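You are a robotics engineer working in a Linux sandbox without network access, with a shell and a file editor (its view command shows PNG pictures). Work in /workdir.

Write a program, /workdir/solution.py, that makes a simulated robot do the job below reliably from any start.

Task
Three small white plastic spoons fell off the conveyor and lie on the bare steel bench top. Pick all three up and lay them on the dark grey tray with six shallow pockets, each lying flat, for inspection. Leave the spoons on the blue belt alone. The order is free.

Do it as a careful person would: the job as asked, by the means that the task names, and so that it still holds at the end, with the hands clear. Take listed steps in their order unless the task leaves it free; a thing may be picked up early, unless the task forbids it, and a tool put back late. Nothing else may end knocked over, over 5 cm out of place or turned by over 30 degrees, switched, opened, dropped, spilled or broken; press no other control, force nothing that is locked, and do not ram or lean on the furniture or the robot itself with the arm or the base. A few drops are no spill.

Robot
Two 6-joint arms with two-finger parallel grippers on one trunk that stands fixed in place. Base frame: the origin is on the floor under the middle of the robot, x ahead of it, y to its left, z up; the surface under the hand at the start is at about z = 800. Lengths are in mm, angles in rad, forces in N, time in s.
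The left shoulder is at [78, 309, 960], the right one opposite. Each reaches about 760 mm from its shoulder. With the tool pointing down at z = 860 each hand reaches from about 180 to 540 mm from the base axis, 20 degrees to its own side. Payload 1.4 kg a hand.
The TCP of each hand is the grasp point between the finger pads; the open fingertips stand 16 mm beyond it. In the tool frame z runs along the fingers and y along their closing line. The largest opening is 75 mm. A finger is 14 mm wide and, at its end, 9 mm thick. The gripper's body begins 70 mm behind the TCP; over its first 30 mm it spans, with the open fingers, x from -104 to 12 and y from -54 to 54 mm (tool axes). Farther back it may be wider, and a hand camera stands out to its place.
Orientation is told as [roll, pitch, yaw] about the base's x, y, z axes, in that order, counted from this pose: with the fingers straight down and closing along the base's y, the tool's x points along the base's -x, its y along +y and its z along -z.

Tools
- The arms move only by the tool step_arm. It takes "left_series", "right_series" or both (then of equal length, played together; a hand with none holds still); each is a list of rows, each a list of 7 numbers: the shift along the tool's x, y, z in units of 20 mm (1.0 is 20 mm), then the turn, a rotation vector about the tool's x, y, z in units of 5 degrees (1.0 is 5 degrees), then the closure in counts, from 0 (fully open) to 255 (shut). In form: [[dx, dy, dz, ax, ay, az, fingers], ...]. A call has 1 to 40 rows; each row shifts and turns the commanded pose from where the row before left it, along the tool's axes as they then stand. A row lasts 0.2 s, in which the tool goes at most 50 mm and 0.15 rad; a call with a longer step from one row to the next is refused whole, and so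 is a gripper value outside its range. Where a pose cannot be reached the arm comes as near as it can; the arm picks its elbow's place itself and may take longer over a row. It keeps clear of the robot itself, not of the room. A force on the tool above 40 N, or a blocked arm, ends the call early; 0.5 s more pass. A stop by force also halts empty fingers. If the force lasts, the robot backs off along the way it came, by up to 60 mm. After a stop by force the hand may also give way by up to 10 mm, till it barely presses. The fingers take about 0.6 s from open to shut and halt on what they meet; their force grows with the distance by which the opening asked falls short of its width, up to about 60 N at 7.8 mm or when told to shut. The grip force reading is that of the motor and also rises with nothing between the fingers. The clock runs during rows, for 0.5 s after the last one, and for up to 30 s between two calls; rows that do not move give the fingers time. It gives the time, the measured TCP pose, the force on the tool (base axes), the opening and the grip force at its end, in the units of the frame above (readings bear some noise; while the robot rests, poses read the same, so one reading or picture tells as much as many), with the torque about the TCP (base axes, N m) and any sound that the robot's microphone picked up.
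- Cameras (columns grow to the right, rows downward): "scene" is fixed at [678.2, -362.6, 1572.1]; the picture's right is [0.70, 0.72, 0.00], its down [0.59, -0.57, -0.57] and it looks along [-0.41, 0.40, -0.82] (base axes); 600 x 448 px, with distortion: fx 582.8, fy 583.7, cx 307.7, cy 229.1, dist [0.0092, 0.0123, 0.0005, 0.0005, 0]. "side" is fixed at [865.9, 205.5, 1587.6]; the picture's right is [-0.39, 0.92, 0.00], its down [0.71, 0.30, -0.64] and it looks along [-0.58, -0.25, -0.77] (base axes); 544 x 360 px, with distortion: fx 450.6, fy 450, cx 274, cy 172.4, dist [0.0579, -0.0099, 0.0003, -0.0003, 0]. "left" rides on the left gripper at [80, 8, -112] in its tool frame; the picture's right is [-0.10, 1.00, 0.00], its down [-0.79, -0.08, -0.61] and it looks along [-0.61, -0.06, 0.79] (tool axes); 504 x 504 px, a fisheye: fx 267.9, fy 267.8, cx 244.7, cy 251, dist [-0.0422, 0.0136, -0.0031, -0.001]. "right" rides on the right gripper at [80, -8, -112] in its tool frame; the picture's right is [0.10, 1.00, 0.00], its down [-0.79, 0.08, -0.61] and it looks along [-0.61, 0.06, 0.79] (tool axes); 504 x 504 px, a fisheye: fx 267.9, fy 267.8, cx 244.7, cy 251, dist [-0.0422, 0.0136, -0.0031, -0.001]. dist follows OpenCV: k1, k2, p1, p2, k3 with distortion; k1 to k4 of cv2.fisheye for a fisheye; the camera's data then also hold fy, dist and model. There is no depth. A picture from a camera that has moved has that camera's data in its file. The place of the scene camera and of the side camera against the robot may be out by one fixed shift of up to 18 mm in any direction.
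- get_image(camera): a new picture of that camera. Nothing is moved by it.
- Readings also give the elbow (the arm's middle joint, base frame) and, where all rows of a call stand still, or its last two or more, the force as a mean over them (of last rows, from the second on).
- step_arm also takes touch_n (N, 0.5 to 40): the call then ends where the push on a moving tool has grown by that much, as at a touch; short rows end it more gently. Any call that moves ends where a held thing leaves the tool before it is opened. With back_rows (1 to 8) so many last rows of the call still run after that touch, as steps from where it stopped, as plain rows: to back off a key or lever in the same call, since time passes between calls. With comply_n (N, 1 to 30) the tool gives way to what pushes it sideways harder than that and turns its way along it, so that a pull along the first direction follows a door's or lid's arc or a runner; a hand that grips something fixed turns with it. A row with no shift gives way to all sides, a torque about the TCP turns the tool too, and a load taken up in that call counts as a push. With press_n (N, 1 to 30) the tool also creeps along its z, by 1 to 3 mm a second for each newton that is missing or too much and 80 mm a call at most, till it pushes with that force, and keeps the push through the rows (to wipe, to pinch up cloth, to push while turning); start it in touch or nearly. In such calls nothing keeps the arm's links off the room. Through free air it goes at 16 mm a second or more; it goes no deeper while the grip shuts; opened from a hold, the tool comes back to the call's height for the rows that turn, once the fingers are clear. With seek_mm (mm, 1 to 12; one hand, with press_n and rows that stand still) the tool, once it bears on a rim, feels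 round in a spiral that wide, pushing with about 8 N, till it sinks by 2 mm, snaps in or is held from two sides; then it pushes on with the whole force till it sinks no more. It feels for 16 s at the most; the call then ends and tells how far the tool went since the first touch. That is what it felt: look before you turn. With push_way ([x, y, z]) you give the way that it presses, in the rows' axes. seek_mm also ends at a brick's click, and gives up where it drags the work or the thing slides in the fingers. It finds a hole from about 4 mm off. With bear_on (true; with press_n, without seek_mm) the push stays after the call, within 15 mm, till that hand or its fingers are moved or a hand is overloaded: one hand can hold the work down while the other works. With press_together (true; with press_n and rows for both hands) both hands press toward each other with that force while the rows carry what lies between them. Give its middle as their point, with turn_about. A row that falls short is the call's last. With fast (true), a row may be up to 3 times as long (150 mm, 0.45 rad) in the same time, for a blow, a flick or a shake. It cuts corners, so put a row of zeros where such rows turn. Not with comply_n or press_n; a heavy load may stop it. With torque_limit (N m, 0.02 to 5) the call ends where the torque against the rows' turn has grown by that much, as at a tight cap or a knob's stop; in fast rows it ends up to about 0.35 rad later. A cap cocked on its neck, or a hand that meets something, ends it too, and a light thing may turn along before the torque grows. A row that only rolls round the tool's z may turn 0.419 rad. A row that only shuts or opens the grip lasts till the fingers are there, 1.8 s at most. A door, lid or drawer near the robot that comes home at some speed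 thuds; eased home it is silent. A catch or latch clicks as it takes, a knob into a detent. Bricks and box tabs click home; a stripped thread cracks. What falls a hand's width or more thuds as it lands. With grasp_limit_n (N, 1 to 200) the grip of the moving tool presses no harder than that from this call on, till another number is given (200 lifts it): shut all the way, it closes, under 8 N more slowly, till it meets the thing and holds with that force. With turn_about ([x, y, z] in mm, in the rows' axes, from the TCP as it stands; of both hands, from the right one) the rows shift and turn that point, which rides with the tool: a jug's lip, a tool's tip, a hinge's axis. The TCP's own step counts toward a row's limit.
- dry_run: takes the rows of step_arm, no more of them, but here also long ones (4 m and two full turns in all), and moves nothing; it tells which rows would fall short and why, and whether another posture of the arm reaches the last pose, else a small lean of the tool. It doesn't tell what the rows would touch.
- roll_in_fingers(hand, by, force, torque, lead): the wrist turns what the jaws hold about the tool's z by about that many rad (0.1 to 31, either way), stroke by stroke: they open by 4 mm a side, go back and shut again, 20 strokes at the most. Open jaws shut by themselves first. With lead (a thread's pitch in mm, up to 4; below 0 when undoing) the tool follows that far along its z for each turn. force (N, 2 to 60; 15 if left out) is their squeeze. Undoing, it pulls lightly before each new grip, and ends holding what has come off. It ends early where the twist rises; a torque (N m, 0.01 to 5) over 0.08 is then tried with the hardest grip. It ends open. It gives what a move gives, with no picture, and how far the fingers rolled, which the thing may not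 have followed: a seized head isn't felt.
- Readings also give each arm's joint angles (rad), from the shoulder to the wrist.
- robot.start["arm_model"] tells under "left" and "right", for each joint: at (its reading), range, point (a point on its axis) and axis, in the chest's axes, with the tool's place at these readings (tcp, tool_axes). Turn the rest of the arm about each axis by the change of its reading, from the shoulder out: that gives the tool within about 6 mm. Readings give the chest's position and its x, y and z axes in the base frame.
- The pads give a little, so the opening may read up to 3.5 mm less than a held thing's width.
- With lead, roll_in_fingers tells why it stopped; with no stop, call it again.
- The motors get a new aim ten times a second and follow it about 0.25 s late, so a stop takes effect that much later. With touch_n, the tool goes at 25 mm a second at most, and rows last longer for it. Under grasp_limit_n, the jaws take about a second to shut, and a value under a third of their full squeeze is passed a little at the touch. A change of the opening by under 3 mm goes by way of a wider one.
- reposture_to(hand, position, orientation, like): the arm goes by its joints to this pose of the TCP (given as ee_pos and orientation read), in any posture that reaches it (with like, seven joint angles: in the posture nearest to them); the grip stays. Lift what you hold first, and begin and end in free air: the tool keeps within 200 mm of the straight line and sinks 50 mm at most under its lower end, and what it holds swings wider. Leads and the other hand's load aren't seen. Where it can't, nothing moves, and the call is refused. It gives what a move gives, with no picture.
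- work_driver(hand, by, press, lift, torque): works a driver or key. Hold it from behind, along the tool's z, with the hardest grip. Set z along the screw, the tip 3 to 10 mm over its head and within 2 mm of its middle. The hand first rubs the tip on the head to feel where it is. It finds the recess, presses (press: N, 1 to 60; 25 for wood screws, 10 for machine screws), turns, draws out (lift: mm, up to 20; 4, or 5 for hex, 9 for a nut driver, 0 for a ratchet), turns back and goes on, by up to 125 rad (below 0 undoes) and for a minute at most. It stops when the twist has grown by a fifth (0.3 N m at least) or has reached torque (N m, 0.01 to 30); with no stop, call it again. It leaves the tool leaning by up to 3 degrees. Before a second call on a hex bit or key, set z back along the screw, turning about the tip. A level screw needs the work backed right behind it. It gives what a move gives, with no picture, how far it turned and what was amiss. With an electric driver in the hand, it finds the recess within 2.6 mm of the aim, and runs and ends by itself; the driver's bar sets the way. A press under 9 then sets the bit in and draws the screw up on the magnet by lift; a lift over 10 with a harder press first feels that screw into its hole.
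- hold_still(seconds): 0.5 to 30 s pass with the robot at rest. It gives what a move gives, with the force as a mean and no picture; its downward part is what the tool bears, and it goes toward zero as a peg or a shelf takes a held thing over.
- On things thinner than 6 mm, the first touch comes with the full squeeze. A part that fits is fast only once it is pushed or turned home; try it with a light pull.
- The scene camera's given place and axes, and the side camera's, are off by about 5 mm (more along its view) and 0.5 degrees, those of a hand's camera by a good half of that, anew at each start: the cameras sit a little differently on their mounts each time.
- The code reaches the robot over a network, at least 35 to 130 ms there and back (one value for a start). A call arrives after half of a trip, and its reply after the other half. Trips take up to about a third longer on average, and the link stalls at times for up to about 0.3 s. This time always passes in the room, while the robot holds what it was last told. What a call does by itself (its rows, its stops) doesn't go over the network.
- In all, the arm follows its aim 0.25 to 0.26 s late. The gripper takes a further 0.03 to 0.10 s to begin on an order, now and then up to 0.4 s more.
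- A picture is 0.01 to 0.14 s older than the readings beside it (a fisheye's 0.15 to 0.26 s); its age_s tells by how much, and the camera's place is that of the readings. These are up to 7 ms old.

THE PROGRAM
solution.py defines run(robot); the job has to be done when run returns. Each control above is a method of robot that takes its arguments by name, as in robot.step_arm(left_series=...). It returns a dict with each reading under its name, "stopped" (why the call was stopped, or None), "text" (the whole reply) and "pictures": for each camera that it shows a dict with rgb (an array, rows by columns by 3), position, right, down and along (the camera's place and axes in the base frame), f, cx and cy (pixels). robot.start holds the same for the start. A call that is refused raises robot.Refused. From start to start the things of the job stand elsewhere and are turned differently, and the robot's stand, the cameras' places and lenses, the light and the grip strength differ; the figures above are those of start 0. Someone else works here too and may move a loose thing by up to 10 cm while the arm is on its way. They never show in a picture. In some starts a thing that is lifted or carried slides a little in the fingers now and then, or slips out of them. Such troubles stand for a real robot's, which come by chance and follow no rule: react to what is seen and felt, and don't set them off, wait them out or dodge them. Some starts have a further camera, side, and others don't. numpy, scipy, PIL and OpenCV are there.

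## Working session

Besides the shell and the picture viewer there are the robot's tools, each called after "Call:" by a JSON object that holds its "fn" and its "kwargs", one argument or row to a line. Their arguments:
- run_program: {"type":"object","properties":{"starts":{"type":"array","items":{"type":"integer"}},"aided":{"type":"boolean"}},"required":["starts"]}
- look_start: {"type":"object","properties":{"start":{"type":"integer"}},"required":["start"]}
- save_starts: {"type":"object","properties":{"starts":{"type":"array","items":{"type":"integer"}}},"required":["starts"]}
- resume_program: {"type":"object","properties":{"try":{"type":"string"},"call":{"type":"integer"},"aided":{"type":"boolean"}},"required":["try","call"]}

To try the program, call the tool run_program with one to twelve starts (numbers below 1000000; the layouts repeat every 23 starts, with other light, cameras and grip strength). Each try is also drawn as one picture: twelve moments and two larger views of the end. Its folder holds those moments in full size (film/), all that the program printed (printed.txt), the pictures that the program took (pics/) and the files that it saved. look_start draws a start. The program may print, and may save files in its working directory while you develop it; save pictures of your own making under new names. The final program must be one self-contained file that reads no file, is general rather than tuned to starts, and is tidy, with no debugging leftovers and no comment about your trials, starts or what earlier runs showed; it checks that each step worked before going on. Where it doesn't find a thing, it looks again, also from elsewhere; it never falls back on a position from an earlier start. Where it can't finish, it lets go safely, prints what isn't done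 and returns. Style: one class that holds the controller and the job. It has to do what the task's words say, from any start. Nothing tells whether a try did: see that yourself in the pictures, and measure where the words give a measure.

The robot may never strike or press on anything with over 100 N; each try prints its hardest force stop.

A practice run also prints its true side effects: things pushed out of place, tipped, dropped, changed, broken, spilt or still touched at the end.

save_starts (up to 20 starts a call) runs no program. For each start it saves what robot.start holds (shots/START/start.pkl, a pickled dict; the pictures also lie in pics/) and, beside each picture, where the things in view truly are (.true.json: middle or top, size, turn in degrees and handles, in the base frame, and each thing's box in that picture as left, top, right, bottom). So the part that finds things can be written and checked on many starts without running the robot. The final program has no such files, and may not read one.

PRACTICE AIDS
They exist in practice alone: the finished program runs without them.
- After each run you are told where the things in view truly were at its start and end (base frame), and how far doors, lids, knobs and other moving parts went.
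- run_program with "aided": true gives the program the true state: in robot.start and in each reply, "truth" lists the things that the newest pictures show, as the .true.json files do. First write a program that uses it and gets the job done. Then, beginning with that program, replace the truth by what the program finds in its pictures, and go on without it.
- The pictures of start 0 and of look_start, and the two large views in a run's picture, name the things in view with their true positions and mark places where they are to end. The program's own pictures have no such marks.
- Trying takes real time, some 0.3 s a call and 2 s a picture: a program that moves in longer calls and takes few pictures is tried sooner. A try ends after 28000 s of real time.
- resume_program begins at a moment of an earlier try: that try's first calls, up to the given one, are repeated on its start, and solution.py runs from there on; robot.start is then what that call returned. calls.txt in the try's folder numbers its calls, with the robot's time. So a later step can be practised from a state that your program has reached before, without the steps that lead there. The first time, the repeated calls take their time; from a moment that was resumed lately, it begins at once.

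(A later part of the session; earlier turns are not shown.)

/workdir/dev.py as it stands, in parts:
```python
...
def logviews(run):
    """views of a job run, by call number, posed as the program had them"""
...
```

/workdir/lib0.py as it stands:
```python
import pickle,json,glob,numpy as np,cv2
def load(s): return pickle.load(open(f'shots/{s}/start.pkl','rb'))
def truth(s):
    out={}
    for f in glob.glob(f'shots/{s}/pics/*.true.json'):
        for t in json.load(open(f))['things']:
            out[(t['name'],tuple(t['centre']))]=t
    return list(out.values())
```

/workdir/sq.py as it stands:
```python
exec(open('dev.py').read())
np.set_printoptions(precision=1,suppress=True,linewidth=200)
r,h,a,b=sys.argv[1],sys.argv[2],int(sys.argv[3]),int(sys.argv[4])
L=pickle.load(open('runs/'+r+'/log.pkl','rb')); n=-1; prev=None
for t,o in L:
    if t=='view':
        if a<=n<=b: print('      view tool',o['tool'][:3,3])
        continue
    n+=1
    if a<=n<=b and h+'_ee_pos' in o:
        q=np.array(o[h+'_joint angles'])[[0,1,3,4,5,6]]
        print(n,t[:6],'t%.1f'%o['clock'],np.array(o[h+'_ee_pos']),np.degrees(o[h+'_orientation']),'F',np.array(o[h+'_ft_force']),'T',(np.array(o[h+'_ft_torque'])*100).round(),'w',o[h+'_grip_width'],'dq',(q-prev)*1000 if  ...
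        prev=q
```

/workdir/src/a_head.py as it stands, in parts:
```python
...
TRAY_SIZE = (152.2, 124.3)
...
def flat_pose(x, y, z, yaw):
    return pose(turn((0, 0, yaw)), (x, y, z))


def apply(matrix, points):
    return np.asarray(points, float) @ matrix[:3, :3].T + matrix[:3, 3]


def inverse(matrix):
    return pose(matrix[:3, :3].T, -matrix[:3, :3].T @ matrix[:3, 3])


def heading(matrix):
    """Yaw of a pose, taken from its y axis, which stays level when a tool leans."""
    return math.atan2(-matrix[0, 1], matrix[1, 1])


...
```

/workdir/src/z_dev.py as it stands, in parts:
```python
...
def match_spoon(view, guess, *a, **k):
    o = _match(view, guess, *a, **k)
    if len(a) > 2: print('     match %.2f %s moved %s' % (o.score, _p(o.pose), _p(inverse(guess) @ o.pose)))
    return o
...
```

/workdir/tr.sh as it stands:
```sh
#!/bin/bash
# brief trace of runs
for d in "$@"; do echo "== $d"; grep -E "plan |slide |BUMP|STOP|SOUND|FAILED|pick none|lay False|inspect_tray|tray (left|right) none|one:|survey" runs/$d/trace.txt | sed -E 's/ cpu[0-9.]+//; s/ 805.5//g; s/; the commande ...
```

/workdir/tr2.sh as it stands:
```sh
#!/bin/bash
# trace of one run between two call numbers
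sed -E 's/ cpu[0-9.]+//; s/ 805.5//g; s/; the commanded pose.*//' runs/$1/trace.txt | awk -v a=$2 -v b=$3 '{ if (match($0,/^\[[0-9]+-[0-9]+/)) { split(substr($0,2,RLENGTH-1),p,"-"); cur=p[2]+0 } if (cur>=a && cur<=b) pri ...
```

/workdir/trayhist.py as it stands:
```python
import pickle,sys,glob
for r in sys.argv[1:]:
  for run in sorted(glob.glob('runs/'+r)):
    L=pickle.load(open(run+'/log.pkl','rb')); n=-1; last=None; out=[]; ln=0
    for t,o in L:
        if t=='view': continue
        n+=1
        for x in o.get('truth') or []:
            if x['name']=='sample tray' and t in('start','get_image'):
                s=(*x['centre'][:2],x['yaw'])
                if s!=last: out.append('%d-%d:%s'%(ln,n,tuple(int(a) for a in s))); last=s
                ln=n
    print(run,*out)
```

Call:
{"fn": "run_program", "kwargs": {
  "starts": [38,41,43,44,45,25],
  "aided": true
}}

```text
start 38: the program ran to its end; ended at 285 s after 206 calls; force stops 0; side effects: none; picture: runs/014_start38/film.png
truly, at the start (base frame, mm): plastic spoon middle [332.0, 113.0, 803.0], turned -24.0 degrees; sample tray middle [357.0, -36.0, 805.0], turned 135.0 degrees; plastic spoon middle [461.0, -191.0, 803.0], turned -39.0 degrees; plastic spoon middle [337.0, -204.0, 803.0], turned -159.0 degrees; tare key middle [510.0, 457.0, 836.0], slid to -0.0 (shut 0.0, open 2.0); sample cup middle [523.0, 350.0, 828.0], turned -90.0 degrees; bench scale middle [578.0, 500.0, 821.0], turned -90.0 degrees; scrap cup middle [575.0, -435.0, 828.0], turned -90.0 degrees; tub lid middle [648.0, 355.0, 856.0], turned -90.0 degrees; catch tray middle [654.0, -121.0, 825.0], turned -90.0 degrees; batch card middle [528.0, 675.0, 801.0], turned -86.0 degrees; batch tub middle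 [648.0, 355.0, 829.0], turned -90.0 degrees; start button middle [572.0, -555.0, 874.0], slid to -0.0 (shut 0.0, open 4.0); scorched spoon middle [664.0, -456.0, 807.0], turned 86.0 degrees; inspection dish middle [695.0, -425.0, 808.0], turned -90.0 degrees
truly, at the end (base frame, mm): plastic spoon middle [332.0, -11.0, 808.0], turned -45.0 degrees; sample tray middle [357.0, -36.0, 805.0], turned 135.0 degrees; plastic spoon middle [357.0, 19.0, 808.0], turned 135.0 degrees; plastic spoon middle [303.0, -36.0, 808.0], turned -46.0 degrees; sample cup middle [523.0, 350.0, 828.0], turned -90.0 degrees; tare key middle [510.0, 457.0, 836.0], slid to -0.0 (shut 0.0, open 2.0); scrap cup middle [575.0, -435.0, 828.0], turned -90.0 degrees; start button middle [572.0, -555.0, 874.0], slid to -0.0 (shut 0.0, open 4.0); bench scale middle [578.0, 500.0, 821.0], turned -90.0 degrees; tub lid middle [648.0, 355.0, 856.0], turned -90.0 degrees; batch tub middle [648.0, 355.0, 829.0], turned -90.0 degrees; stop button middle [572.0, -625.0, 874.0], slid to -0.0 (shut 0.0, open 4.0)
truly, parts that move: tare key slides from 0 (shut) to 2 (open) mm: -0 at the start, -0 to -0 on the way, -0 at the end; start button slides from 0 (shut) to 4 (open) mm: -0 at the start, -0 to -0 on the way, -0 at the end; encoder arm turns from 0 (shut) to 100 (open) degrees: -0 at the start, -0 to -0 on the way, -0 at the end; measuring wheel turns from 0 (shut) to 360 (open) degrees: -0 at the start, -0 to -0 on the way, -0 at the end; speed dial turns from 0 (shut) to 120 (open) degrees: 0 at the start, 0 to 0 on the way, 0 at the end; stop button slides from 0 (shut) to 4 (open) mm: -0 at the start, -0 to -0 on the way, -0 at the end
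Done: all three spoons lie flat in pockets of the tray.

start 41: the program ran to its end; ended at 286 s after 194 calls; force stops 0; side effects: none; picture: runs/014_start41/film.png
truly, at the start (base frame, mm): plastic spoon middle [403.0, 229.0, 803.0], turned -117.0 degrees; sample tray middle [387.0, -1.0, 805.0], turned -10.0 degrees; plastic spoon middle [497.0, -137.0, 803.0], turned -25.0 degrees; plastic spoon middle [360.0, -236.0, 803.0], turned -114.0 degrees; sample cup middle [575.0, 327.0, 828.0], turned -90.0 degrees; catch tray middle [654.0, -171.0, 825.0], turned -90.0 degrees
truly, at the end (base frame, mm): plastic spoon middle [360.0, 42.0, 808.0], turned 169.0 degrees; sample tray middle [386.0, -4.0, 805.0], turned -11.0 degrees; plastic spoon middle [415.0, -49.0, 808.0], turned 169.0 degrees; plastic spoon middle [422.0, -11.0, 808.0], turned 171.0 degrees; tare key middle [562.0, 434.0, 836.0], slid to -0.0 (shut 0.0, open 2.0); sample cup middle [575.0, 327.0, 828.0], turned -90.0 degrees; scrap cup middle [575.0, -485.0, 828.0], turned -90.0 degrees; start button middle [572.0, -605.0, 874.0], slid to -0.0 (shut 0.0, open 4.0); bench scale middle [630.0, 477.0, 821.0], turned -90.0 degrees
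truly, parts that move: start button slides from 0 (shut) to 4 (open) mm: -0 at the start, -0 to -0 on the way, -0 at the end; tare key slides from 0 (shut) to 2 (open) mm: -0 at the start, -0 to -0 on the way, -0 at the end; encoder arm turns from 0 (shut) to 100 (open) degrees: -0 at the start, -0 to -0 on the way, -0 at the end; measuring wheel turns from 0 (shut) to 360 (open) degrees: -0 at the start, -0 to -0 on the way, -0 at the end
Done: all three spoons lie flat in pockets of the tray.

start 43: the program ran to its end; ended at 289 s after 203 calls; force stops 0; side effects: none; picture: runs/014_start43/film.png
truly, at the start (base frame, mm): plastic spoon middle [573.0, 139.0, 803.0], turned -156.0 degrees; sample tray middle [386.0, 27.0, 805.0], turned 179.0 degrees; plastic spoon middle [486.0, -189.0, 803.0], turned -20.0 degrees; plastic spoon middle [364.0, -284.0, 803.0], turned 148.0 degrees; tare key middle [562.0, 439.0, 836.0], slid to -0.0 (shut 0.0, open 2.0); sample cup middle [575.0, 332.0, 828.0], turned -90.0 degrees; bench scale middle [630.0, 482.0, 821.0], turned -90.0 degrees; batch card middle [580.0, 657.0, 801.0], turned -86.0 degrees; catch tray middle [654.0, -171.0, 825.0], turned -90.0 degrees
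truly, at the end (base frame, mm): plastic spoon middle [419.0, 64.0, 808.0], turned 173.0 degrees; sample tray middle [386.0, 27.0, 805.0], turned 179.0 degrees; plastic spoon middle [423.0, -11.0, 808.0], turned 1.0 degrees; plastic spoon middle [421.0, 27.0, 808.0], turned 179.0 degrees; tare key middle [562.0, 439.0, 836.0], slid to -0.0 (shut 0.0, open 2.0); sample cup middle [575.0, 332.0, 828.0], turned -90.0 degrees; scrap cup middle [575.0, -485.0, 828.0], turned -90.0 degrees; start button middle [572.0, -605.0, 874.0], slid to -0.0 (shut 0.0, open 4.0); bench scale middle [630.0, 482.0, 821.0], turned -90.0 degrees
truly, parts that move: tare key slides from 0 (shut) to 2 (open) mm: -0 at the start, -0 to -0 on the way, -0 at the end; start button slides from 0 (shut) to 4 (open) mm: -0 at the start, -0 to -0 on the way, -0 at the end; encoder arm turns from 0 (shut) to 100 (open) degrees: -0 at the start, -0 to -0 on the way, -0 at the end; measuring wheel turns from 0 (shut) to 360 (open) degrees: -0 at the start, -0 to -0 on the way, -0 at the end; speed dial turns from 0 (shut) to 120 (open) degrees: 0 at the start, 0 to 0 on the way, 0 at the end; stop button slides from 0 (shut) to 4 (open) mm: -0 at the start, -0 to -0 on the way, -0 at the end
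Done: all three spoons lie flat in pockets of the tray.

start 44: the program ran to its end; ended at 270 s after 181 calls; force stops 0; side effects: none; picture: runs/014_start44/film.png
truly, at the start (base frame, mm): plastic spoon middle [361.0, 173.0, 803.0], turned -115.0 degrees; sample tray middle [348.0, -52.0, 805.0], turned -92.0 degrees; plastic spoon middle [487.0, -250.0, 803.0], turned 5.0 degrees; plastic spoon middle [381.0, -271.0, 803.0], turned 16.0 degrees; tare key middle [512.0, 407.0, 836.0], slid to -0.0 (shut 0.0, open 2.0); sample cup middle [525.0, 300.0, 828.0], turned -90.0 degrees; bench scale middle [580.0, 450.0, 821.0], turned -90.0 degrees; batch card middle [530.0, 625.0, 801.0], turned -86.0 degrees; tub lid middle [650.0, 305.0, 856.0], turned -90.0 degrees; batch tub middle [650.0, 305.0, 829.0], turned -90.0 degrees; scrap cup middle [575.0, -485.0, 828.0], turned -90.0 degrees; catch tray middle [654.0, -171.0, 825.0], turned -90.0 degrees; pre-inked stamp middle [640.0, 650.0, 838.0], turned -90.0 degrees
truly, at the end (base frame, mm): plastic spoon middle [307.0, -87.0, 808.0], turned -92.0 degrees; sample tray middle [348.0, -52.0, 805.0], turned -92.0 degrees; plastic spoon middle [310.0, -15.0, 808.0], turned 89.0 degrees; plastic spoon middle [347.0, -18.0, 808.0], turned 88.0 degrees; tare key middle [512.0, 407.0, 836.0], slid to -0.0 (shut 0.0, open 2.0); sample cup middle [525.0, 300.0, 828.0], turned -90.0 degrees; bench scale middle [580.0, 450.0, 821.0], turned -90.0 degrees; scrap cup middle [575.0, -485.0, 828.0], turned -90.0 degrees; tub lid middle [650.0, 305.0, 856.0], turned -90.0 degrees; batch tub middle [650.0, 305.0, 829.0], turned -90.0 degrees; start button middle [572.0, -605.0, 874.0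], slid to -0.0 (shut 0.0, open 4.0); batch card middle [530.0, 625.0, 801.0], turned -86.0 degrees
truly, parts that move: tare key slides from 0 (shut) to 2 (open) mm: -0 at the start, -0 to -0 on the way, -0 at the end; start button slides from 0 (shut) to 4 (open) mm: -0 at the start, -0 to -0 on the way, -0 at the end; encoder arm turns from 0 (shut) to 100 (open) degrees: -0 at the start, -0 to -0 on the way, -0 at the end; measuring wheel turns from 0 (shut) to 360 (open) degrees: -0 at the start, -0 to -0 on the way, -0 at the end; speed dial turns from 0 (shut) to 120 (open) degrees: 0 at the start, 0 to 0 on the way, 0 at the end
Done: all three spoons lie flat in pockets of the tray.

start 45: the program ran to its end; ended at 209 s after 142 calls; force stops 0; side effects: none; picture: runs/014_start45/film.png
truly, at the start (base frame, mm): plastic spoon middle [466.0, 128.0, 803.0], turned -168.0 degrees; sample tray middle [295.0, 11.0, 805.0], turned 141.0 degrees; plastic spoon middle [399.0, -224.0, 803.0], turned -157.0 degrees; plastic spoon middle [325.0, -260.0, 803.0], turned 146.0 degrees; tare key middle [452.0, 457.0, 836.0], slid to -0.0 (shut 0.0, open 2.0); sample cup middle [465.0, 350.0, 828.0], turned -90.0 degrees; bench scale middle [520.0, 500.0, 821.0], turned -90.0 degrees; scrap cup middle [525.0, -435.0, 828.0], turned -90.0 degrees; tub lid middle [590.0, 355.0, 856.0], turned -90.0 degrees; catch tray middle [604.0, -121.0, 825.0], turned -90.0 degrees; batch tub middle [590.0, 355.0, 829.0], turned -90.0 degrees; batch card middle [470.0, 675.0, 801.0], turned -86.0 degrees; start button middle [522.0, -555.0, 874.0], slid to -0.0 (shut 0.0, open 4.0); scorched spoon middle [614.0, -456.0, 807.0], turned 86.0 degrees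; plastic spoon middle [717.0, -109.0, 903.0], turned -125.0 degrees; inspection dish middle [645.0, -425.0, 808.0], turned -90.0 degrees
truly, at the end (base frame, mm): plastic spoon middle [348.0, 17.0, 808.0], turned 143.0 degrees; sample tray middle [295.0, 11.0, 805.0], turned 141.0 degrees; plastic spoon middle [301.0, -42.0, 808.0], turned 138.0 degrees; plastic spoon middle [242.0, 5.0, 808.0], turned -39.0 degrees; sample cup middle [465.0, 350.0, 828.0], turned -90.0 degrees; tare key middle [452.0, 457.0, 836.0], slid to -0.0 (shut 0.0, open 2.0); tub lid middle [590.0, 355.0, 856.0], turned -90.0 degrees; bench scale middle [520.0, 500.0, 821.0], turned -90.0 degrees; start button middle [522.0, -555.0, 874.0], slid to -0.0 (shut 0.0, open 4.0); batch tub middle [590.0, 355.0, 829.0], turned -90.0 degrees; stop button middle [522.0, -625.0, 874.0], slid to -0.0 (shut 0.0, open 4.0); speed dial middle [595.0, -555.0, 883.0], turned to 0.0 degrees (shut 0.0, open 120.0); inspection dish middle [645.0, -425.0, 808.0], turned -90.0 degrees; batch card middle [470.0, 675.0, 801.0], turned -86.0 degrees
truly, parts that move: tare key slides from 0 (shut) to 2 (open) mm: -0 at the start, -0 to -0 on the way, -0 at the end; start button slides from 0 (shut) to 4 (open) mm: -0 at the start, -0 to -0 on the way, -0 at the end; stop button slides from 0 (shut) to 4 (open) mm: -0 at the start, -0 to -0 on the way, -0 at the end; speed dial turns from 0 (shut) to 120 (open) degrees: 0 at the start, 0 to 0 on the way, 0 at the end; encoder arm turns from 0 (shut) to 100 (open) degrees: -0 at the start, -0 to -0 on the way, -0 at the end; measuring wheel turns from 0 (shut) to 360 (open) degrees: -0 at the start, -0 to -0 on the way, -0 at the end
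Done: all three spoons lie flat in pockets of the tray.

start 25: the program ran to its end; ended at 228 s after 151 calls; force stops 0; side effects: none; picture: runs/014_start25/film.png
truly, at the start (base frame, mm): plastic spoon middle [426.0, 174.0, 803.0], turned -16.0 degrees; sample tray middle [404.0, 67.0, 805.0], turned 170.0 degrees; plastic spoon middle [466.0, -157.0, 803.0], turned -73.0 degrees; plastic spoon middle [342.0, -206.0, 803.0], turned -46.0 degrees; tare key middle [522.0, 457.0, 836.0], slid to -0.0 (shut 0.0, open 2.0); catch tray middle [604.0, -121.0, 825.0], turned -90.0 degrees; sample cup middle [535.0, 350.0, 828.0], turned -90.0 degrees; scrap cup middle [525.0, -435.0, 828.0], turned -90.0 degrees; bench scale middle [590.0, 500.0, 821.0], turned -90.0 degrees; plastic spoon middle [717.0, -109.0, 903.0], turned -125.0 degrees; measuring wheel middle [665.0, 44.0, 932.0], turned to -0.0 degrees (shut 0.0, open 360.0); batch card middle [540.0, 675.0, 801.0], turned -86.0 degrees; plastic spoon middle [761.0, -171.0, 907.0], turned 76.0 degrees; scorched spoon middle [614.0, -456.0, 807.0], turned 86.0 degrees; inspection dish middle [645.0, -425.0, 808.0], turned -90.0 degrees; plastic spoon middle [767.0, -196.0, 904.0], turned 1.0 degrees
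truly, at the end (base frame, mm): plastic spoon middle [447.0, 99.0, 808.0], turned -11.0 degrees; sample tray middle [404.0, 67.0, 805.0], turned 170.0 degrees; plastic spoon middle [361.0, 35.0, 808.0], turned 171.0 degrees; plastic spoon middle [369.0, 73.0, 808.0], turned -11.0 degrees; sample cup middle [535.0, 350.0, 828.0], turned -90.0 degrees; tare key middle [522.0, 457.0, 836.0], slid to -0.0 (shut 0.0, open 2.0); scrap cup middle [525.0, -435.0, 828.0], turned -90.0 degrees; start button middle [522.0, -555.0, 874.0], slid to -0.0 (shut 0.0, open 4.0); bench scale middle [590.0, 500.0, 821.0], turned -90.0 degrees; stop button middle [522.0, -625.0, 874.0], slid to -0.0 (shut 0.0, open 4.0); speed dial middle [595.0, -555.0, 883.0], turned to 0.0 degrees (shut 0.0, open 120.0); scorched spoon middle [614.0, -456.0, 807.0], turned 86.0 degrees; tub lid middle [660.0, 355.0, 856.0], turned -90.0 degrees
truly, parts that move: tare key slides from 0 (shut) to 2 (open) mm: -0 at the start, -0 to -0 on the way, -0 at the end; measuring wheel turns from 0 (shut) to 360 (open) degrees: -0 at the start, -0 to -0 on the way, -0 at the end; start button slides from 0 (shut) to 4 (open) mm: -0 at the start, -0 to -0 on the way, -0 at the end; stop button slides from 0 (shut) to 4 (open) mm: -0 at the start, -0 to -0 on the way, -0 at the end; speed dial turns from 0 (shut) to 120 (open) degrees: 0 at the start, 0 to 0 on the way, 0 at the end; encoder arm turns from 0 (shut) to 100 (open) degrees: -0 at the start, -0 to -0 on the way, -0 at the end
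Done: all three spoons lie flat in pockets of the tray.
```

```bash
cd /workdir && mkdir -p src_v3 && cp src/* src_v3/ && W=150 ./tr.sh 014_start{38,41,43,44}
```

```text
== 014_start38
[0-41 t50] survey (330.7 111.2 -26)0.61/0 (271.0 22.5 134)0.31/0 (322.5 -205.7 -161)0.58/0 (455.6 -195.6 -38)0.70/0
[41-45 t81] inspect_tray True laid  | (330.7 111.2 -26)0.61/0 (271.0 22.5 134)0.31/0 (322.5 -205.7 -161)0.58/0 (455.6 -195.6 -38)0.70/0
[45-45 t81] plan right (455.6 -195.6 -38) turned 0 lean 30 open 40 cost 2.19
[92-92 t135] measure_tray right none
[112-116 t166] inspect_tray True laid [3] | (330.7 111.2 -26)0.61/0 (271.0 22.5 134)0.31/0 (322.5 -205.7 -161)0.58/0
[116-116 t166] plan right (322.5 -205.7 -161) turned 180 lean 0 open 40 cost 0.27
[148-152 t211] inspect_tray True laid [5] [3] | (330.7 111.2 -26)0.61/0 (271.0 22.5 134)0.31/0
[152-152 t211] plan left (330.7 111.2 -26) turned 0 lean 0 open 40 cost 0.16
[152-160 t225] pick none
[164-164 t229] plan left (330.4 110.6 -25) turned 0 lean 0 open 40 cost 0.16
[164-167 t237] pick none
[171-171 t241] plan left (379.4 151.9 -25) turned 0 lean 0 open 40 cost 0.15
[200-205 t280] inspect_tray True laid [3] [5] [4] | (271.0 22.5 134)0.31/0
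Done: all three spoons lie flat in pockets of the tray.
== 014_start41
[0-43 t54] survey (391.9 228.3 -116)0.74/0 (495.3 -137.8 -26)0.81/0 (298.7 8.8 80)0.32/0F (304.1 41.2 81)0.31/0F (350.6 -240.3 -113)0.70/0 (370.5 74.2
[43-46 t81] inspect_tray True laid  | (391.9 228.3 -116)0.74/0 (495.3 -137.8 -26)0.81/0 (298.7 8.8 80)0.32/0F (304.1 41.2 81)0.31/0F (350.6 -240.3 -11
[46-46 t81] plan right (495.3 -137.8 -26) turned 0 lean 30 open 40 cost 1.78
[46-51 t92] pick none
[55-55 t98] plan right (447.5 -221.3 -57) turned 180 lean 0 open 40 cost 0.58
[88-93 t151] inspect_tray True laid [2] | (391.9 228.3 -116)0.74/0 (298.7 8.8 80)0.32/0F (304.1 41.2 81)0.31/0F (350.6 -240.3 -113)0.70/0 (370.5 74.2 
[93-93 t151] plan left (391.9 228.3 -116) turned 180 lean 0 open 40 cost 0.40
[122-126 t194] inspect_tray True laid [3] [2] | (298.7 8.8 80)0.32/0F (304.1 41.2 81)0.31/0F (350.6 -240.3 -113)0.70/0 (370.5 74.2 170)0.33/0F (174.7 
[126-126 t194] plan right (350.6 -240.3 -113) turned 180 lean 0 open 40 cost 0.32
   STOP 153 stopped in row 2 (right hand): the held thing left the tool
[146-156 t234] lay False
   STOP 157 stopped in row 1 (right hand): the held thing left the tool
[156-157 t234] go FAILED right (406.1 -4.9 871.0 -10) [ 0.5 -0.1 32. ] [-0.  -0.1 -0.1] deg
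[162-165 t247] inspect_tray True laid [2] [1](-31.1 -4.3 -0.5 12)ASKEW0.79 [3] | (292.5 -27.1 -99)0.32/0F (305.7 43.5 -99)0.31/0F (370.5 74.2 170)0.33
[165-189 t276] slide right (408.3 -7.1 814.6 -179) -> (408.5 -7.9 816.6 169)
[189-193 t281] inspect_tray True laid [2] [1] [3] | (292.5 -27.1 -99)0.32/0F (305.7 43.5 -99)0.31/0F (370.5 74.2 170)0.33/0F (174.7 -5.9 127)0.34/0
Done: all three spoons lie flat in pockets of the tray.
== 014_start43
[0-39 t48] survey (565.9 126.8 -157)0.55/0 (462.3 59.4 88)0.33/0F (339.3 -288.2 146)0.64/0 (159.6 -225.4 102)0.38/0 (473.8 -199.1 -22)0.75/0
[39-43 t79] inspect_tray True laid  | (565.9 126.8 -157)0.55/0 (462.3 59.4 88)0.33/0F (339.3 -288.2 146)0.64/0 (159.6 -225.4 102)0.38/0 (473.8 -199.1 
[43-43 t79] plan right (473.8 -199.1 -22) turned 0 lean 30 open 40 cost 1.70
[78-83 t128] inspect_tray True laid [3] | (565.9 126.8 -157)0.55/0 (462.3 59.4 88)0.33/0F (339.3 -288.2 146)0.64/0 (159.6 -225.4 102)0.38/0
[83-83 t128] plan left (565.9 126.8 -157) turned 180 lean 30 open 40 cost 1.69
[83-92 t148] pick none
[96-96 t153] plan right (339.3 -288.2 146) turned 180 lean 0 open 40 cost 0.11
[130-135 t202] inspect_tray True laid [4] [3] | (567.8 126.1 -157)0.64/1 (462.3 59.4 88)0.33/0F (159.6 -225.4 102)0.38/0
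[135-135 t202] plan left (567.8 126.1 -157) turned 180 lean 30 open 40 cost 1.69
[135-143 t220] pick none
[147-147 t225] plan left (566.7 125.7 -156) turned 160 lean 20 open 40 cost 3.30
[197-202 t284] inspect_tray True laid [5] [4] [3] | (462.3 59.4 88)0.33/0F (159.6 -225.4 102)0.38/0 (462.3 13.1 88)0.33/0F
Done: all three spoons lie flat in pockets of the tray.
== 014_start44
[0-40 t50] survey (356.9 170.7 -114)0.62/0 (382.7 -273.7 15)0.76/0 (489.3 -252.5 5)0.80/0 (179.3 -3.8 130)0.34/0
[40-43 t80] inspect_tray True laid  | (356.9 170.7 -114)0.62/0 (382.7 -273.7 15)0.76/0 (489.3 -252.5 5)0.80/0 (179.3 -3.8 130)0.34/0
[43-43 t80] plan right (489.3 -252.5 5) turned -0 lean 25 open 40 cost 1.37
[75-79 t128] inspect_tray True laid [5] | (356.9 170.7 -114)0.62/0 (382.7 -273.7 15)0.76/0 (179.3 -3.8 130)0.34/0
[79-79 t128] plan left (356.9 170.7 -114) turned 180 lean 0 open 40 cost 0.35
[79-83 t138] pick none
[87-87 t145] plan left (407.8 103.7 -115) turned 0 lean 0 open 40 cost 0.33
[112-118 t188] inspect_tray True laid [5] [2] | (382.7 -273.7 15)0.76/0 (179.3 -3.8 130)0.34/0 (225.9 86.8 -180)0.31/0F (355.4 47.1 81)0.37/0
[118-118 t188] plan right (382.7 -273.7 15) turned 0 lean 0 open 40 cost 0.06
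[152-156 t236] inspect_tray True laid [2] [5] [4](41.6 4.8 -0.5 6)ASKEW0.85 | (179.3 -3.8 130)0.34/0 (225.9 86.8 -180)0.31/0F (355.4 47.1 81)0.37/0
[156-175 t261] slide right (341.1 -15.3 814.3 94) -> (346.4 -15.3 816.3 88)
[175-180 t266] inspect_tray True laid [2] [4] [5] | (179.3 -3.8 130)0.34/0 (225.9 86.8 -180)0.31/0F (355.4 47.1 81)0.37/0
Done: all three spoons lie flat in pockets of the tray.
```

```bash
cd /workdir && ./tr2.sh 014_start38 46 112 | head -70; echo; ./tr2.sh 014_start38 153 167
```

```text
[48-49 t93] settle [0.5 0.6 0.9] [ 0.4 -0.4 -0.1] deg F [-3.2, -0.5, 0.4]
     match 0.65 (457.0 -200.5 -39) moved (-1.5 -0.0 0.0 1)
[51-58 t100] touch_down h 1.8 [ 0.3 -1.2 -1.9] [-0.5  1.1 -0.5] deg F [-0.7, 0.2, 2.7]
     match 0.59 (454.4 -196.8 807.3 -41) moved (-4.4 1.3 0.0 -1)
[60-61 t103] settle [ 0.4  0.6 -1.7] [-0.4  0.1 -0.1] deg F [-1.5, -1.8, -2.8]
     match 0.71 (455.9 -197.4 807.3 -40) moved (1.5 0.5 0.0 1)
[63-71 t111] touch_down h 1.4 [-0.1  0.7 -1.7] [-1.6  3.4 -0.7] deg F [0.6, 1.2, 0.3]
     match 0.53 (453.8 -197.5 808.8 -40) moved (-1.5 -1.4 0.0 -0)
[73-75 t116] set_fingers right 0 -> 24.9 f 10.9 at (453.1 -193.5 820.6 -39)
[45-75 t116] pick [ 3.4 -0.  11.6]
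     match 0.55 (349.6 22.7 842.6 136) moved (1.4 -0.7 0.0 2)
[79-79 t124] measure_tray right q0.80 n202 d144 (344.5 -34.1 811.9 134) tilt [ 0.4 -0.6]
[79-81 t126] settle [-0.6 -0.   0.7] [ 0.2 -0.1  0.3] deg F [6.3, 3.4, -1.1]
     match 0.73 (343.6 22.5 822.8 133) moved (0.4 0.5 0.0 -1)
[83-83 t127] measure_tray right q0.72 n154 d125 (345.2 -33.5 813.1 134) tilt [ 0.4 -0.7]
[83-89 t132] settle [ 1.9 -0.4  0.9] [-0.5  0.6  0. ] deg F [-0.8, -1.6, -0.3]
     match 0.68 (342.4 23.6 823.7 134) moved (0.6 -0.6 0.0 -0)
[92-92 t135] measure_tray right none
[96-96 t142] measure_tray right q0.99 n278 d256 (351.2 -36.8 810.9 134) tilt [-0.  -0.1]
     match 0.64 (354.9 17.1 836.7 134) moved (-1.0 -0.4 -0.0 1)
[99-99 t147] measure_tray right q0.75 n180 d143 (345.9 -35.9 812.1 134) tilt [ 0.5 -0.6]
[99-106 t154] settle [0.3 0.8 1.1] [-0.4  0.4  0.2] deg F [6.2, 3.7, -1.3]
     match 0.74 (344.5 19.9 822.3 133) moved (0.1 0.5 0.0 -1)
[108-108 t155] measure_tray right q0.76 n172 d126 (345.9 -34.5 812.6 134) tilt [ 0.4 -0.6]
[108-109 t156] settle [ 0.4  0.1 -0.9] [-0.5  0.6  0.3] deg F [1.0, 0.7, -1.4]
     match 0.69 (345.6 21.9 825.0 134) moved (-0.7 -0.3 -0.0 1)
[111-111 t158] measure_tray right q0.73 n169 d128 (345.3 -33.6 812.5 134) tilt [ 0.3 -0.6]
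[111-112 t159] set_fingers right 40.0 -> 39.8 f 0.0 at (347.9 18.9 836.7 133)
[75-112 t159] lay True

[156-158 t224] settle [-0.5  0.3 -0. ] [-0.1  0.   0.1] deg F [-0.1, 0.5, 1.1]
     match 0.17 (332.3 118.3 -6) moved (-1.5 7.8 0.0 19)
[152-160 t225] pick none
[164-164 t229] plan left (330.4 110.6 -25) turned 0 lean 0 open 40 cost 0.16
[164-167 t237] pick none
```

```bash
cd /workdir && ./tr2.sh 014_start43 84 96;  ./tr2.sh 014_start43 136 197; echo; ./tr2.sh 014_start44 130 180
```

```text
[87-90 t147] settle [-0.  -0.2  0.9] [ 0.1 -0.3  0.2] deg F [-6.7, 1.0, -1.1]
     match 0.33 (569.0 128.9 -159) moved (-2.9 -1.3 0.0 -1)
[83-92 t148] pick none
[96-96 t153] plan right (339.3 -288.2 146) turned 180 lean 0 open 40 cost 0.11
[139-141 t218] settle [-0.2 -0.7 -1.2] [-0.   0.3 -0.2] deg F [0.3, -0.3, 1.3]
     match 0.31 (568.8 126.8 -165) moved (-1.9 0.3 0.0 -7)
[135-143 t220] pick none
[147-147 t225] plan left (566.7 125.7 -156) turned 160 lean 20 open 40 cost 3.30
[151-153 t238] settle [ 0.5 -0.8 -0.3] [ 0.   0.2 -0.2] deg F [7.7, -2.5, 0.7]
     match 0.54 (568.5 126.4 -160) moved (-1.4 1.1 0.0 -2)
[155-163 t245] touch_down h 3.2 [ 0.5 -0.1 -4.5] [0.4 1.3 0. ] deg F [-7.1, 3.0, -0.9]
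     match 0.63 (564.2 126.2 808.7 -157) moved (4.1 -1.3 0.0 2)
[165-168 t250] settle [-0.8 -0.7 -1.3] [0.1 0.3 0.1] deg F [12.5, -4.5, 0.7]
     match 0.63 (565.2 127.0 808.7 -157) moved (-1.3 -0.4 0.0 -0)
[171-180 t260] touch_down h 0.6 [-0.4 -0.3 -0.4] [0.4 1.  0. ] deg F [0.6, 0.3, -0.8]
     match 0.59 (563.5 126.9 809.3 -157) moved (1.6 -0.5 0.0 1)
[182-184 t264] set_fingers left 0 -> 25.2 f 13.1 at (563.7 126.2 823.5 3)
[147-184 t264] pick [ 5.3  0.  13.1]
     match 0.46 (412.0 61.3 840.0 173) moved (-4.3 -1.1 -0.0 -4)
[190-190 t270] measure_tray left q0.96 n241 d153 (377.5 20.5 811.4 -2) tilt [-0.1  0. ]
[190-194 t275] settle [ 0.3 -0.6  0.7] [0.5 0.8 0.1] deg F [-3.2, 1.9, -1.0]
     match 0.48 (410.4 58.3 822.3 177) moved (-0.2 0.0 -0.0 0)
[196-196 t276] measure_tray left q0.96 n220 d136 (377.0 20.3 811.2 -3) tilt [-0. -0.]
[196-197 t278] set_fingers left 40.0 -> 40.3 f 0.0 at (405.6 57.5 836.4 1)
[184-197 t278] lay True

[127-134 t210] touch_down h -0.5 [-0.   1.1  0. ] [-0.2  2.  -0.1] deg F [-3.3, -0.7, 0.4]
     match 0.67 (382.8 -274.5 805.0 16) moved (0.4 -1.1 0.0 -1)
[136-138 t215] set_fingers right 0 -> 24.9 f 14.4 at (383.2 -274.4 815.9 17)
[118-138 t215] pick [ 0.9  0.  10.9]
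     match 0.68 (343.2 -13.1 837.7 85) moved (0.4 1.0 -0.0 -3)
[143-143 t222] measure_tray right q0.94 n245 d153 (343.3 -55.3 811.6 88) tilt [-0.2 -0.1]
[143-149 t228] settle [-0.4  0.1 -0.2] [-0.3  0.2  0.4] deg F [2.5, 3.6, -0.8]
     match 0.72 (345.4 -14.4 823.2 86) moved (-0.4 -0.4 -0.0 -2)
[151-151 t229] measure_tray right q0.98 n236 d139 (344.3 -55.6 811.9 88) tilt [-0.2 -0.2]
[151-152 t231] set_fingers right 40.0 -> 39.8 f 0.0 at (346.0 -13.9 834.1 91)
[138-152 t231] lay True
[156-156 t236] measure_tray right q1.00 n296 d231 (344.9 -56.5 810.8 88) tilt [0.3 0.1]
[152-156 t236] inspect_tray True laid [2] [5] [4](41.6 4.8 -0.5 6)ASKEW0.85 | (179.3 -3.8 130)0.34/0 (225.9 86.8 -180)0.31/0F (355.4 47.1 81)0.37/0
[157-159 t243] settle [0.  0.9 0.5] [-0.5  0.4  0.1] deg F [0.8, 1.2, 0.9]
     match 0.90 (341.1 -15.3 814.3 94) moved (-0.5 0.6 0.0 -0)
[161-162 t248] set_fingers right 0 -> 0.0 f 0.1 at (341.7 -17.2 842.7 50)
[162-172 t257] touch_down h -0.8 [-1.   0.3  0.8] [-1.   1.   0.2] deg F [-1.0, -0.7, 2.3]
[172-173 t258] drive PRESS True at (345.4 -17.2 828.7 43) F [0.7, 0.5, 2.3]
[174-175 t261] set_fingers right 40.0 -> 39.8 f 0.0 at (346.5 -17.0 864.3 42)
[156-175 t261] slide right (341.1 -15.3 814.3 94) -> (346.4 -15.3 816.3 88)
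[180-180 t266] measure_tray right q1.00 n296 d230 (344.9 -56.3 811.1 88) tilt [0.3 0. ]
[175-180 t266] inspect_tray True laid [2] [4] [5] | (179.3 -3.8 130)0.34/0 (225.9 86.8 -180)0.31/0F (355.4 47.1 81)0.37/0
Done: all three spoons lie flat in pockets of the tray.
```

```bash
cd /workdir && cat show.py; python show.py 014_start38:83,92,156,160 014_start43:87,92,143,155
```

```text
exec(open('dev.py').read())
ims=[];cache={}
for a in sys.argv[1:]:
    r,ns=a.split(':'); V=logviews(glob.glob('runs/'+r)[0])
    for n in ns.split(','):
        k=min(V,key=lambda k:abs(k-int(n))); im=V[k].rgb[:400].copy(); cv2.putText(im,f'{r} {k}',(4,14),0,.5,(255,255,0)); ims.append(im)
sheet(ims,min(3,len(ims)),'v/a.png')
```

View /workdir/v/a.png

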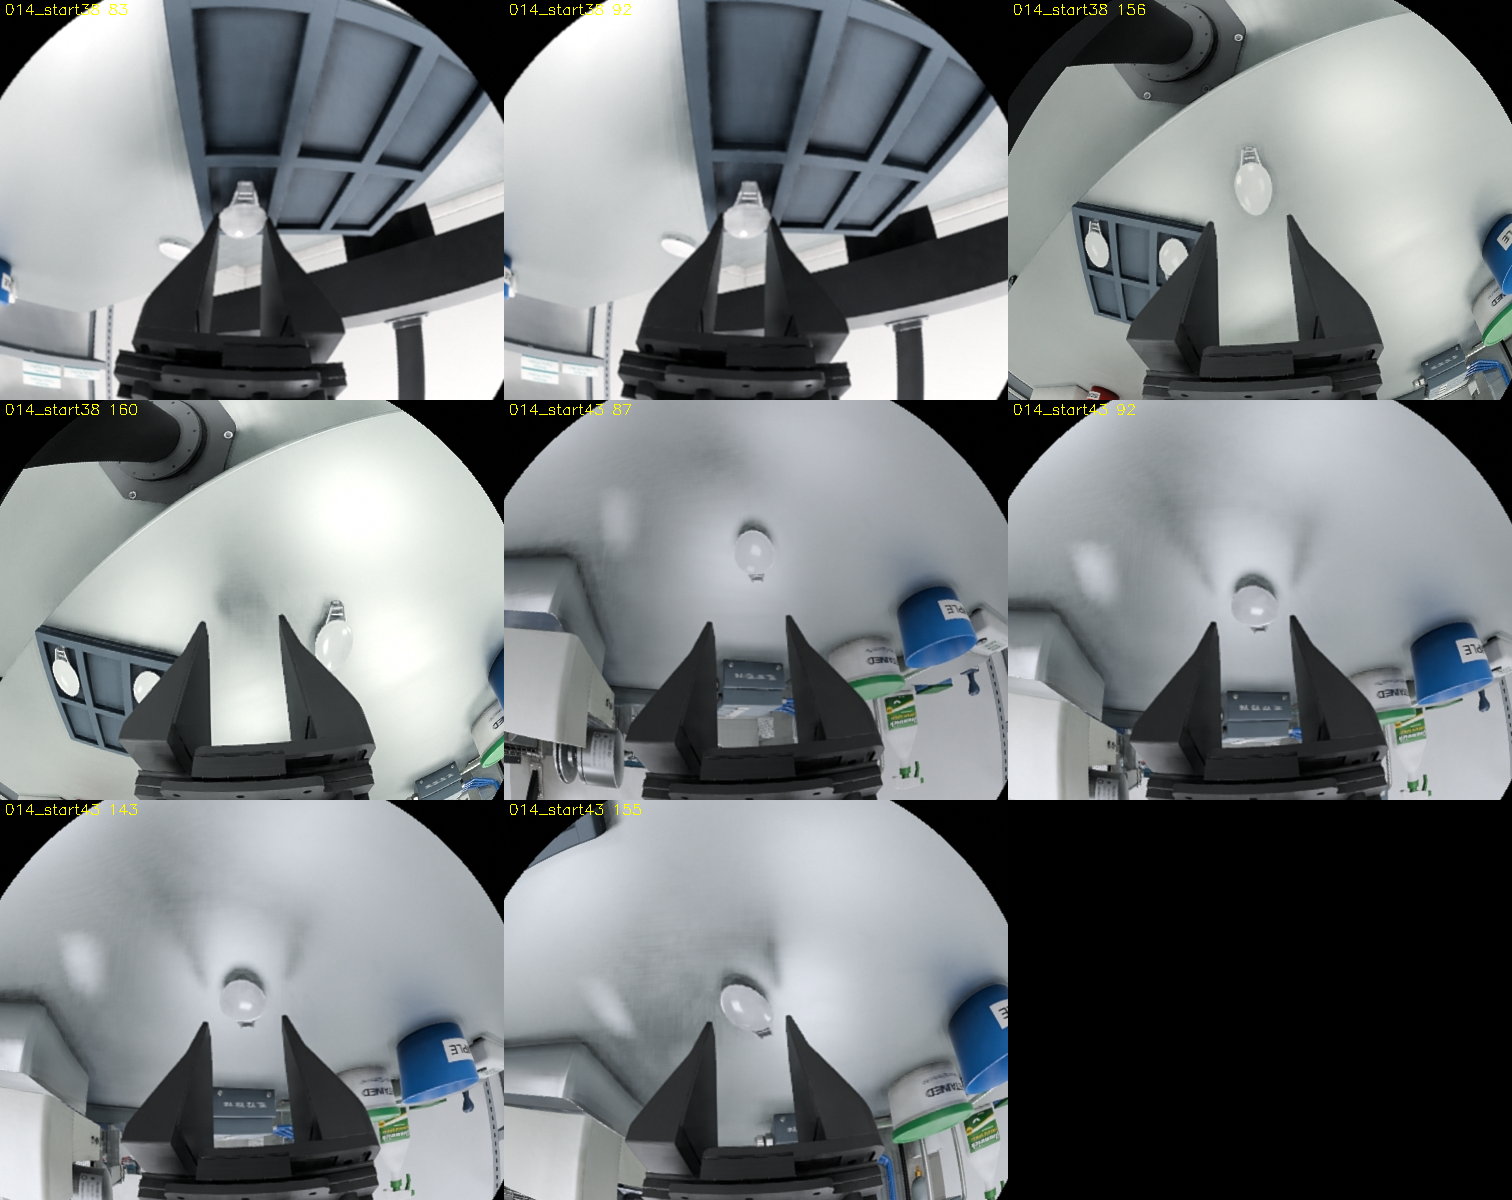

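```bash
cd /workdir && ./tr2.sh 014_start41 146 193 | cut -c1-140; cat runs/0{09,10,14}*/trace.txt | grep "  match " | awk '{print $2}' | sort -n | head -30 | tr '\n' ' '; cat > t41.py <<'EOF'
exec(open('dev.py').read())
# scores of close matches on bare steel and on misplaced spoons
rng=np.random.default_rng(0); out=[]
for r in sorted(glob.glob('runs/014*')):
    V=logviews(r)
    for k,v in V.items():
        T=v.tooltrue
        if T[2,3]>845 or v.read[v.hand+'_grip_width']<35 or v.tray0 is None: continue
        tip=apply(T,(0,0,16)); P=flat_pose(tip[0],tip[1],805.5,heading(T))
        for dy in (-45,45):
            G=P@flat_pose(-25,dy,0,math.pi*rng.integers(2))
            if (abs((inverse(v.tray0)@G)[:2,3])-np.array(TRAY_SIZE)/2).max()<45: continue
            out.append([match_spoon(v,G,f,9,.36).score for f in (False,True)])
out=np.array(out); print(len(out)); print(np.percentile(out,[50,90,97,100],axis=0).round(2))
EOF
python t41.py
```

```text
[144-146 t221] set_fingers right 0 -> 25.0 f 12.2 at (349.3 -243.1 816.9 65)
[126-146 t221] pick [ 0.1 -0.  10.3]
     match 0.80 (409.8 -4.2 840.7 171) moved (-1.1 -0.3 -0.0 -0)
[150-150 t227] measure_tray right q0.98 n245 d164 (378.4 0.7 810.9 170) tilt [ 0. -0.]
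   STOP 153 stopped in row 2 (right hand): the held thing left the tool
[150-153 t231] settle [1.8 1.6 0.8] [ 0.3 -0.8  0.2] deg F [6.9, 6.2, -0.4]
[146-156 t234] lay False
   STOP 157 stopped in row 1 (right hand): the held thing left the tool
[156-157 t234] go FAILED right (406.1 -4.9 871.0 -10) [ 0.5 -0.1 32. ] [-0.  -0.1 -0.1] deg
[157-158 t236] set_fingers right 40.0 -> 40.0 f 0.0 at (405.7 -5.0 839.0 -10)
[165-165 t247] measure_tray right q1.00 n265 d233 (377.9 -2.2 811.1 169) tilt [0.2 0. ]
[162-165 t247] inspect_tray True laid [2] [1](-31.1 -4.3 -0.5 12)ASKEW0.79 [3] | (292.5 -27.1 -99)0.32/0F (305.7 43.5 -99)0.31/0F (370.5 74.
[166-169 t255] settle [-0.6 -1.3 -0.1] [-0.5  0.6 -0.5] deg F [4.2, 4.9, 1.2]
     match 0.85 (407.7 -5.3 814.6 -178) moved (1.6 1.6 0.0 0)
[171-172 t258] settle [ 0.2  1.1 -1.5] [-0.1 -0.2  0.3] deg F [2.1, 3.2, -0.1]
     match 0.82 (408.3 -7.1 814.6 -179) moved (-0.6 1.8 0.0 -1)
[174-175 t263] set_fingers right 0 -> 0.0 f 31.1 at (407.9 -5.3 846.8 91)
[175-184 t270] touch_down h -0.4 [-2.  -0.1 -1.8] [-0.8  0.9  0.4] deg F [3.9, 4.6, 0.8]
[184-185 t272] drive PRESS True at (408.8 -9.6 828.4 79) F [-2.7, -1.9, 4.3]
[185-186 t273] drive PRESS True at (408.7 -10.0 828.3 79) F [-0.2, 0.2, 5.4]
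[188-189 t276] set_fingers right 40.0 -> 39.9 f 0.0 at (407.9 -11.1 866.8 79)
[165-189 t276] slide right (408.3 -7.1 814.6 -179) -> (408.5 -7.9 816.6 169)
[193-193 t281] measure_tray right q1.00 n269 d234 (379.4 -3.0 811.7 169) tilt [0.1 0.1]
[189-193 t281] inspect_tray True laid [2] [1] [3] | (292.5 -27.1 -99)0.32/0F (305.7 43.5 -99)0.31/0F (370.5 74.2 170)0.33/0F (174.7 -5.9 127
Done: all three spoons lie flat in pockets of the tray.
0.17 0.17 0.18 0.20 0.31 0.33 0.46 0.47 0.48 0.49 0.50 0.50 0.51 0.51 0.51 0.52 0.52 0.53 0.53 0.54 0.54 0.54 0.55 0.55 0.56 0.56 0.57 0.57 0.57 0.58 84
[[0.11 0.14]
 [0.15 0.19]
 [0.2  0.22]
 [0.28 0.24]]
```

```bash
cd /workdir && python trayhist.py '014*' | cut -c1-200; python sq.py 014_start41 right 149 159 | cut -c1-170; python show.py 014_start41:150,156,165
```

```text
runs/014_start25 0-0:(404, 67, 170)
runs/014_start38 0-0:(357, -36, 135)
runs/014_start41 0-0:(387, -1, -10) 150-156:(386, -4, -11)
runs/014_start43 0-0:(386, 27, 179)
runs/014_start44 0-0:(348, -52, -92)
runs/014_start45 0-0:(295, 11, 141)
149 hold_s t226.6 [417.1   3.  850.5] [-1.4 -5.2 -9.1] F [-4.3 -4.2 -0.5] T [ 6. -2.  3.] w 25.3 dq 
      view tool [408.4  -4.  851. ]
151 step_a t228.6 [414.9  -0.2 831.3] [-1.9 -4.6 -9.7] F [5.  5.2 0.5] T [-2. -1.  1.] w 25.3 dq [ -5.   9.  65. -59.  -4.   5.]
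152 step_a t229.6 [418.4   5.4 834.6] [-1.  -5.3 -9.5] F [ 0.4 -0.7  0.2] T [-8. -1.  0.] w 25.3 dq [  5.   5. -28.   2.  -2.   2.]
153 step_a t231.2 [414.7   1.1 831.2] [-1.8 -4.3 -9.8] F [ 6.9  6.2 -0.4] T [-4.  4. -4.] w 14.4 dq [-4.  0. 17.  5. -1.  2.]
154 hold_s t232.4 [414.8   2.1 837.9] [-1.2 -4.4 -9.9] F [-2.1 -1.9  2.2] T [ 5.  6. -1.] w 0.1 dq [  0. -14.  -2.   5.  -7.   0.]
155 hold_s t233.5 [414.8   2.2 837.9] [-1.2 -4.4 -9.9] F [-0.3  0.3  2.6] T [-1.  4. -4.] w 0.1 dq [0. 0. 0. 0. 0. 0.]
      view tool [406.1  -4.9 838.5]
157 step_a t234.4 [414.3   2.3 838.3] [-1.2 -4.3 -9.8] F [0.2 0.4 0.8] T [0. 5. 1.] w 0.1 dq [0. 0. 0. 4. 0. 0.]
158 step_a t235.8 [414.4   2.1 838.3] [-1.2 -4.3 -9.9] F [-0.9 -0.5 -0.1] T [-3. -2. -1.] w 40.0 dq [0. 0. 0. 0. 0. 0.]
159 step_a t237.3 [414.    1.5 893.7] [-1.3 -4.2 -9.8] F [-7.7 -6.4 -3.8] T [ 5. -4.  1.] w 40.0 dq [   0.   -3. -214.  220.    0.    0.]
```

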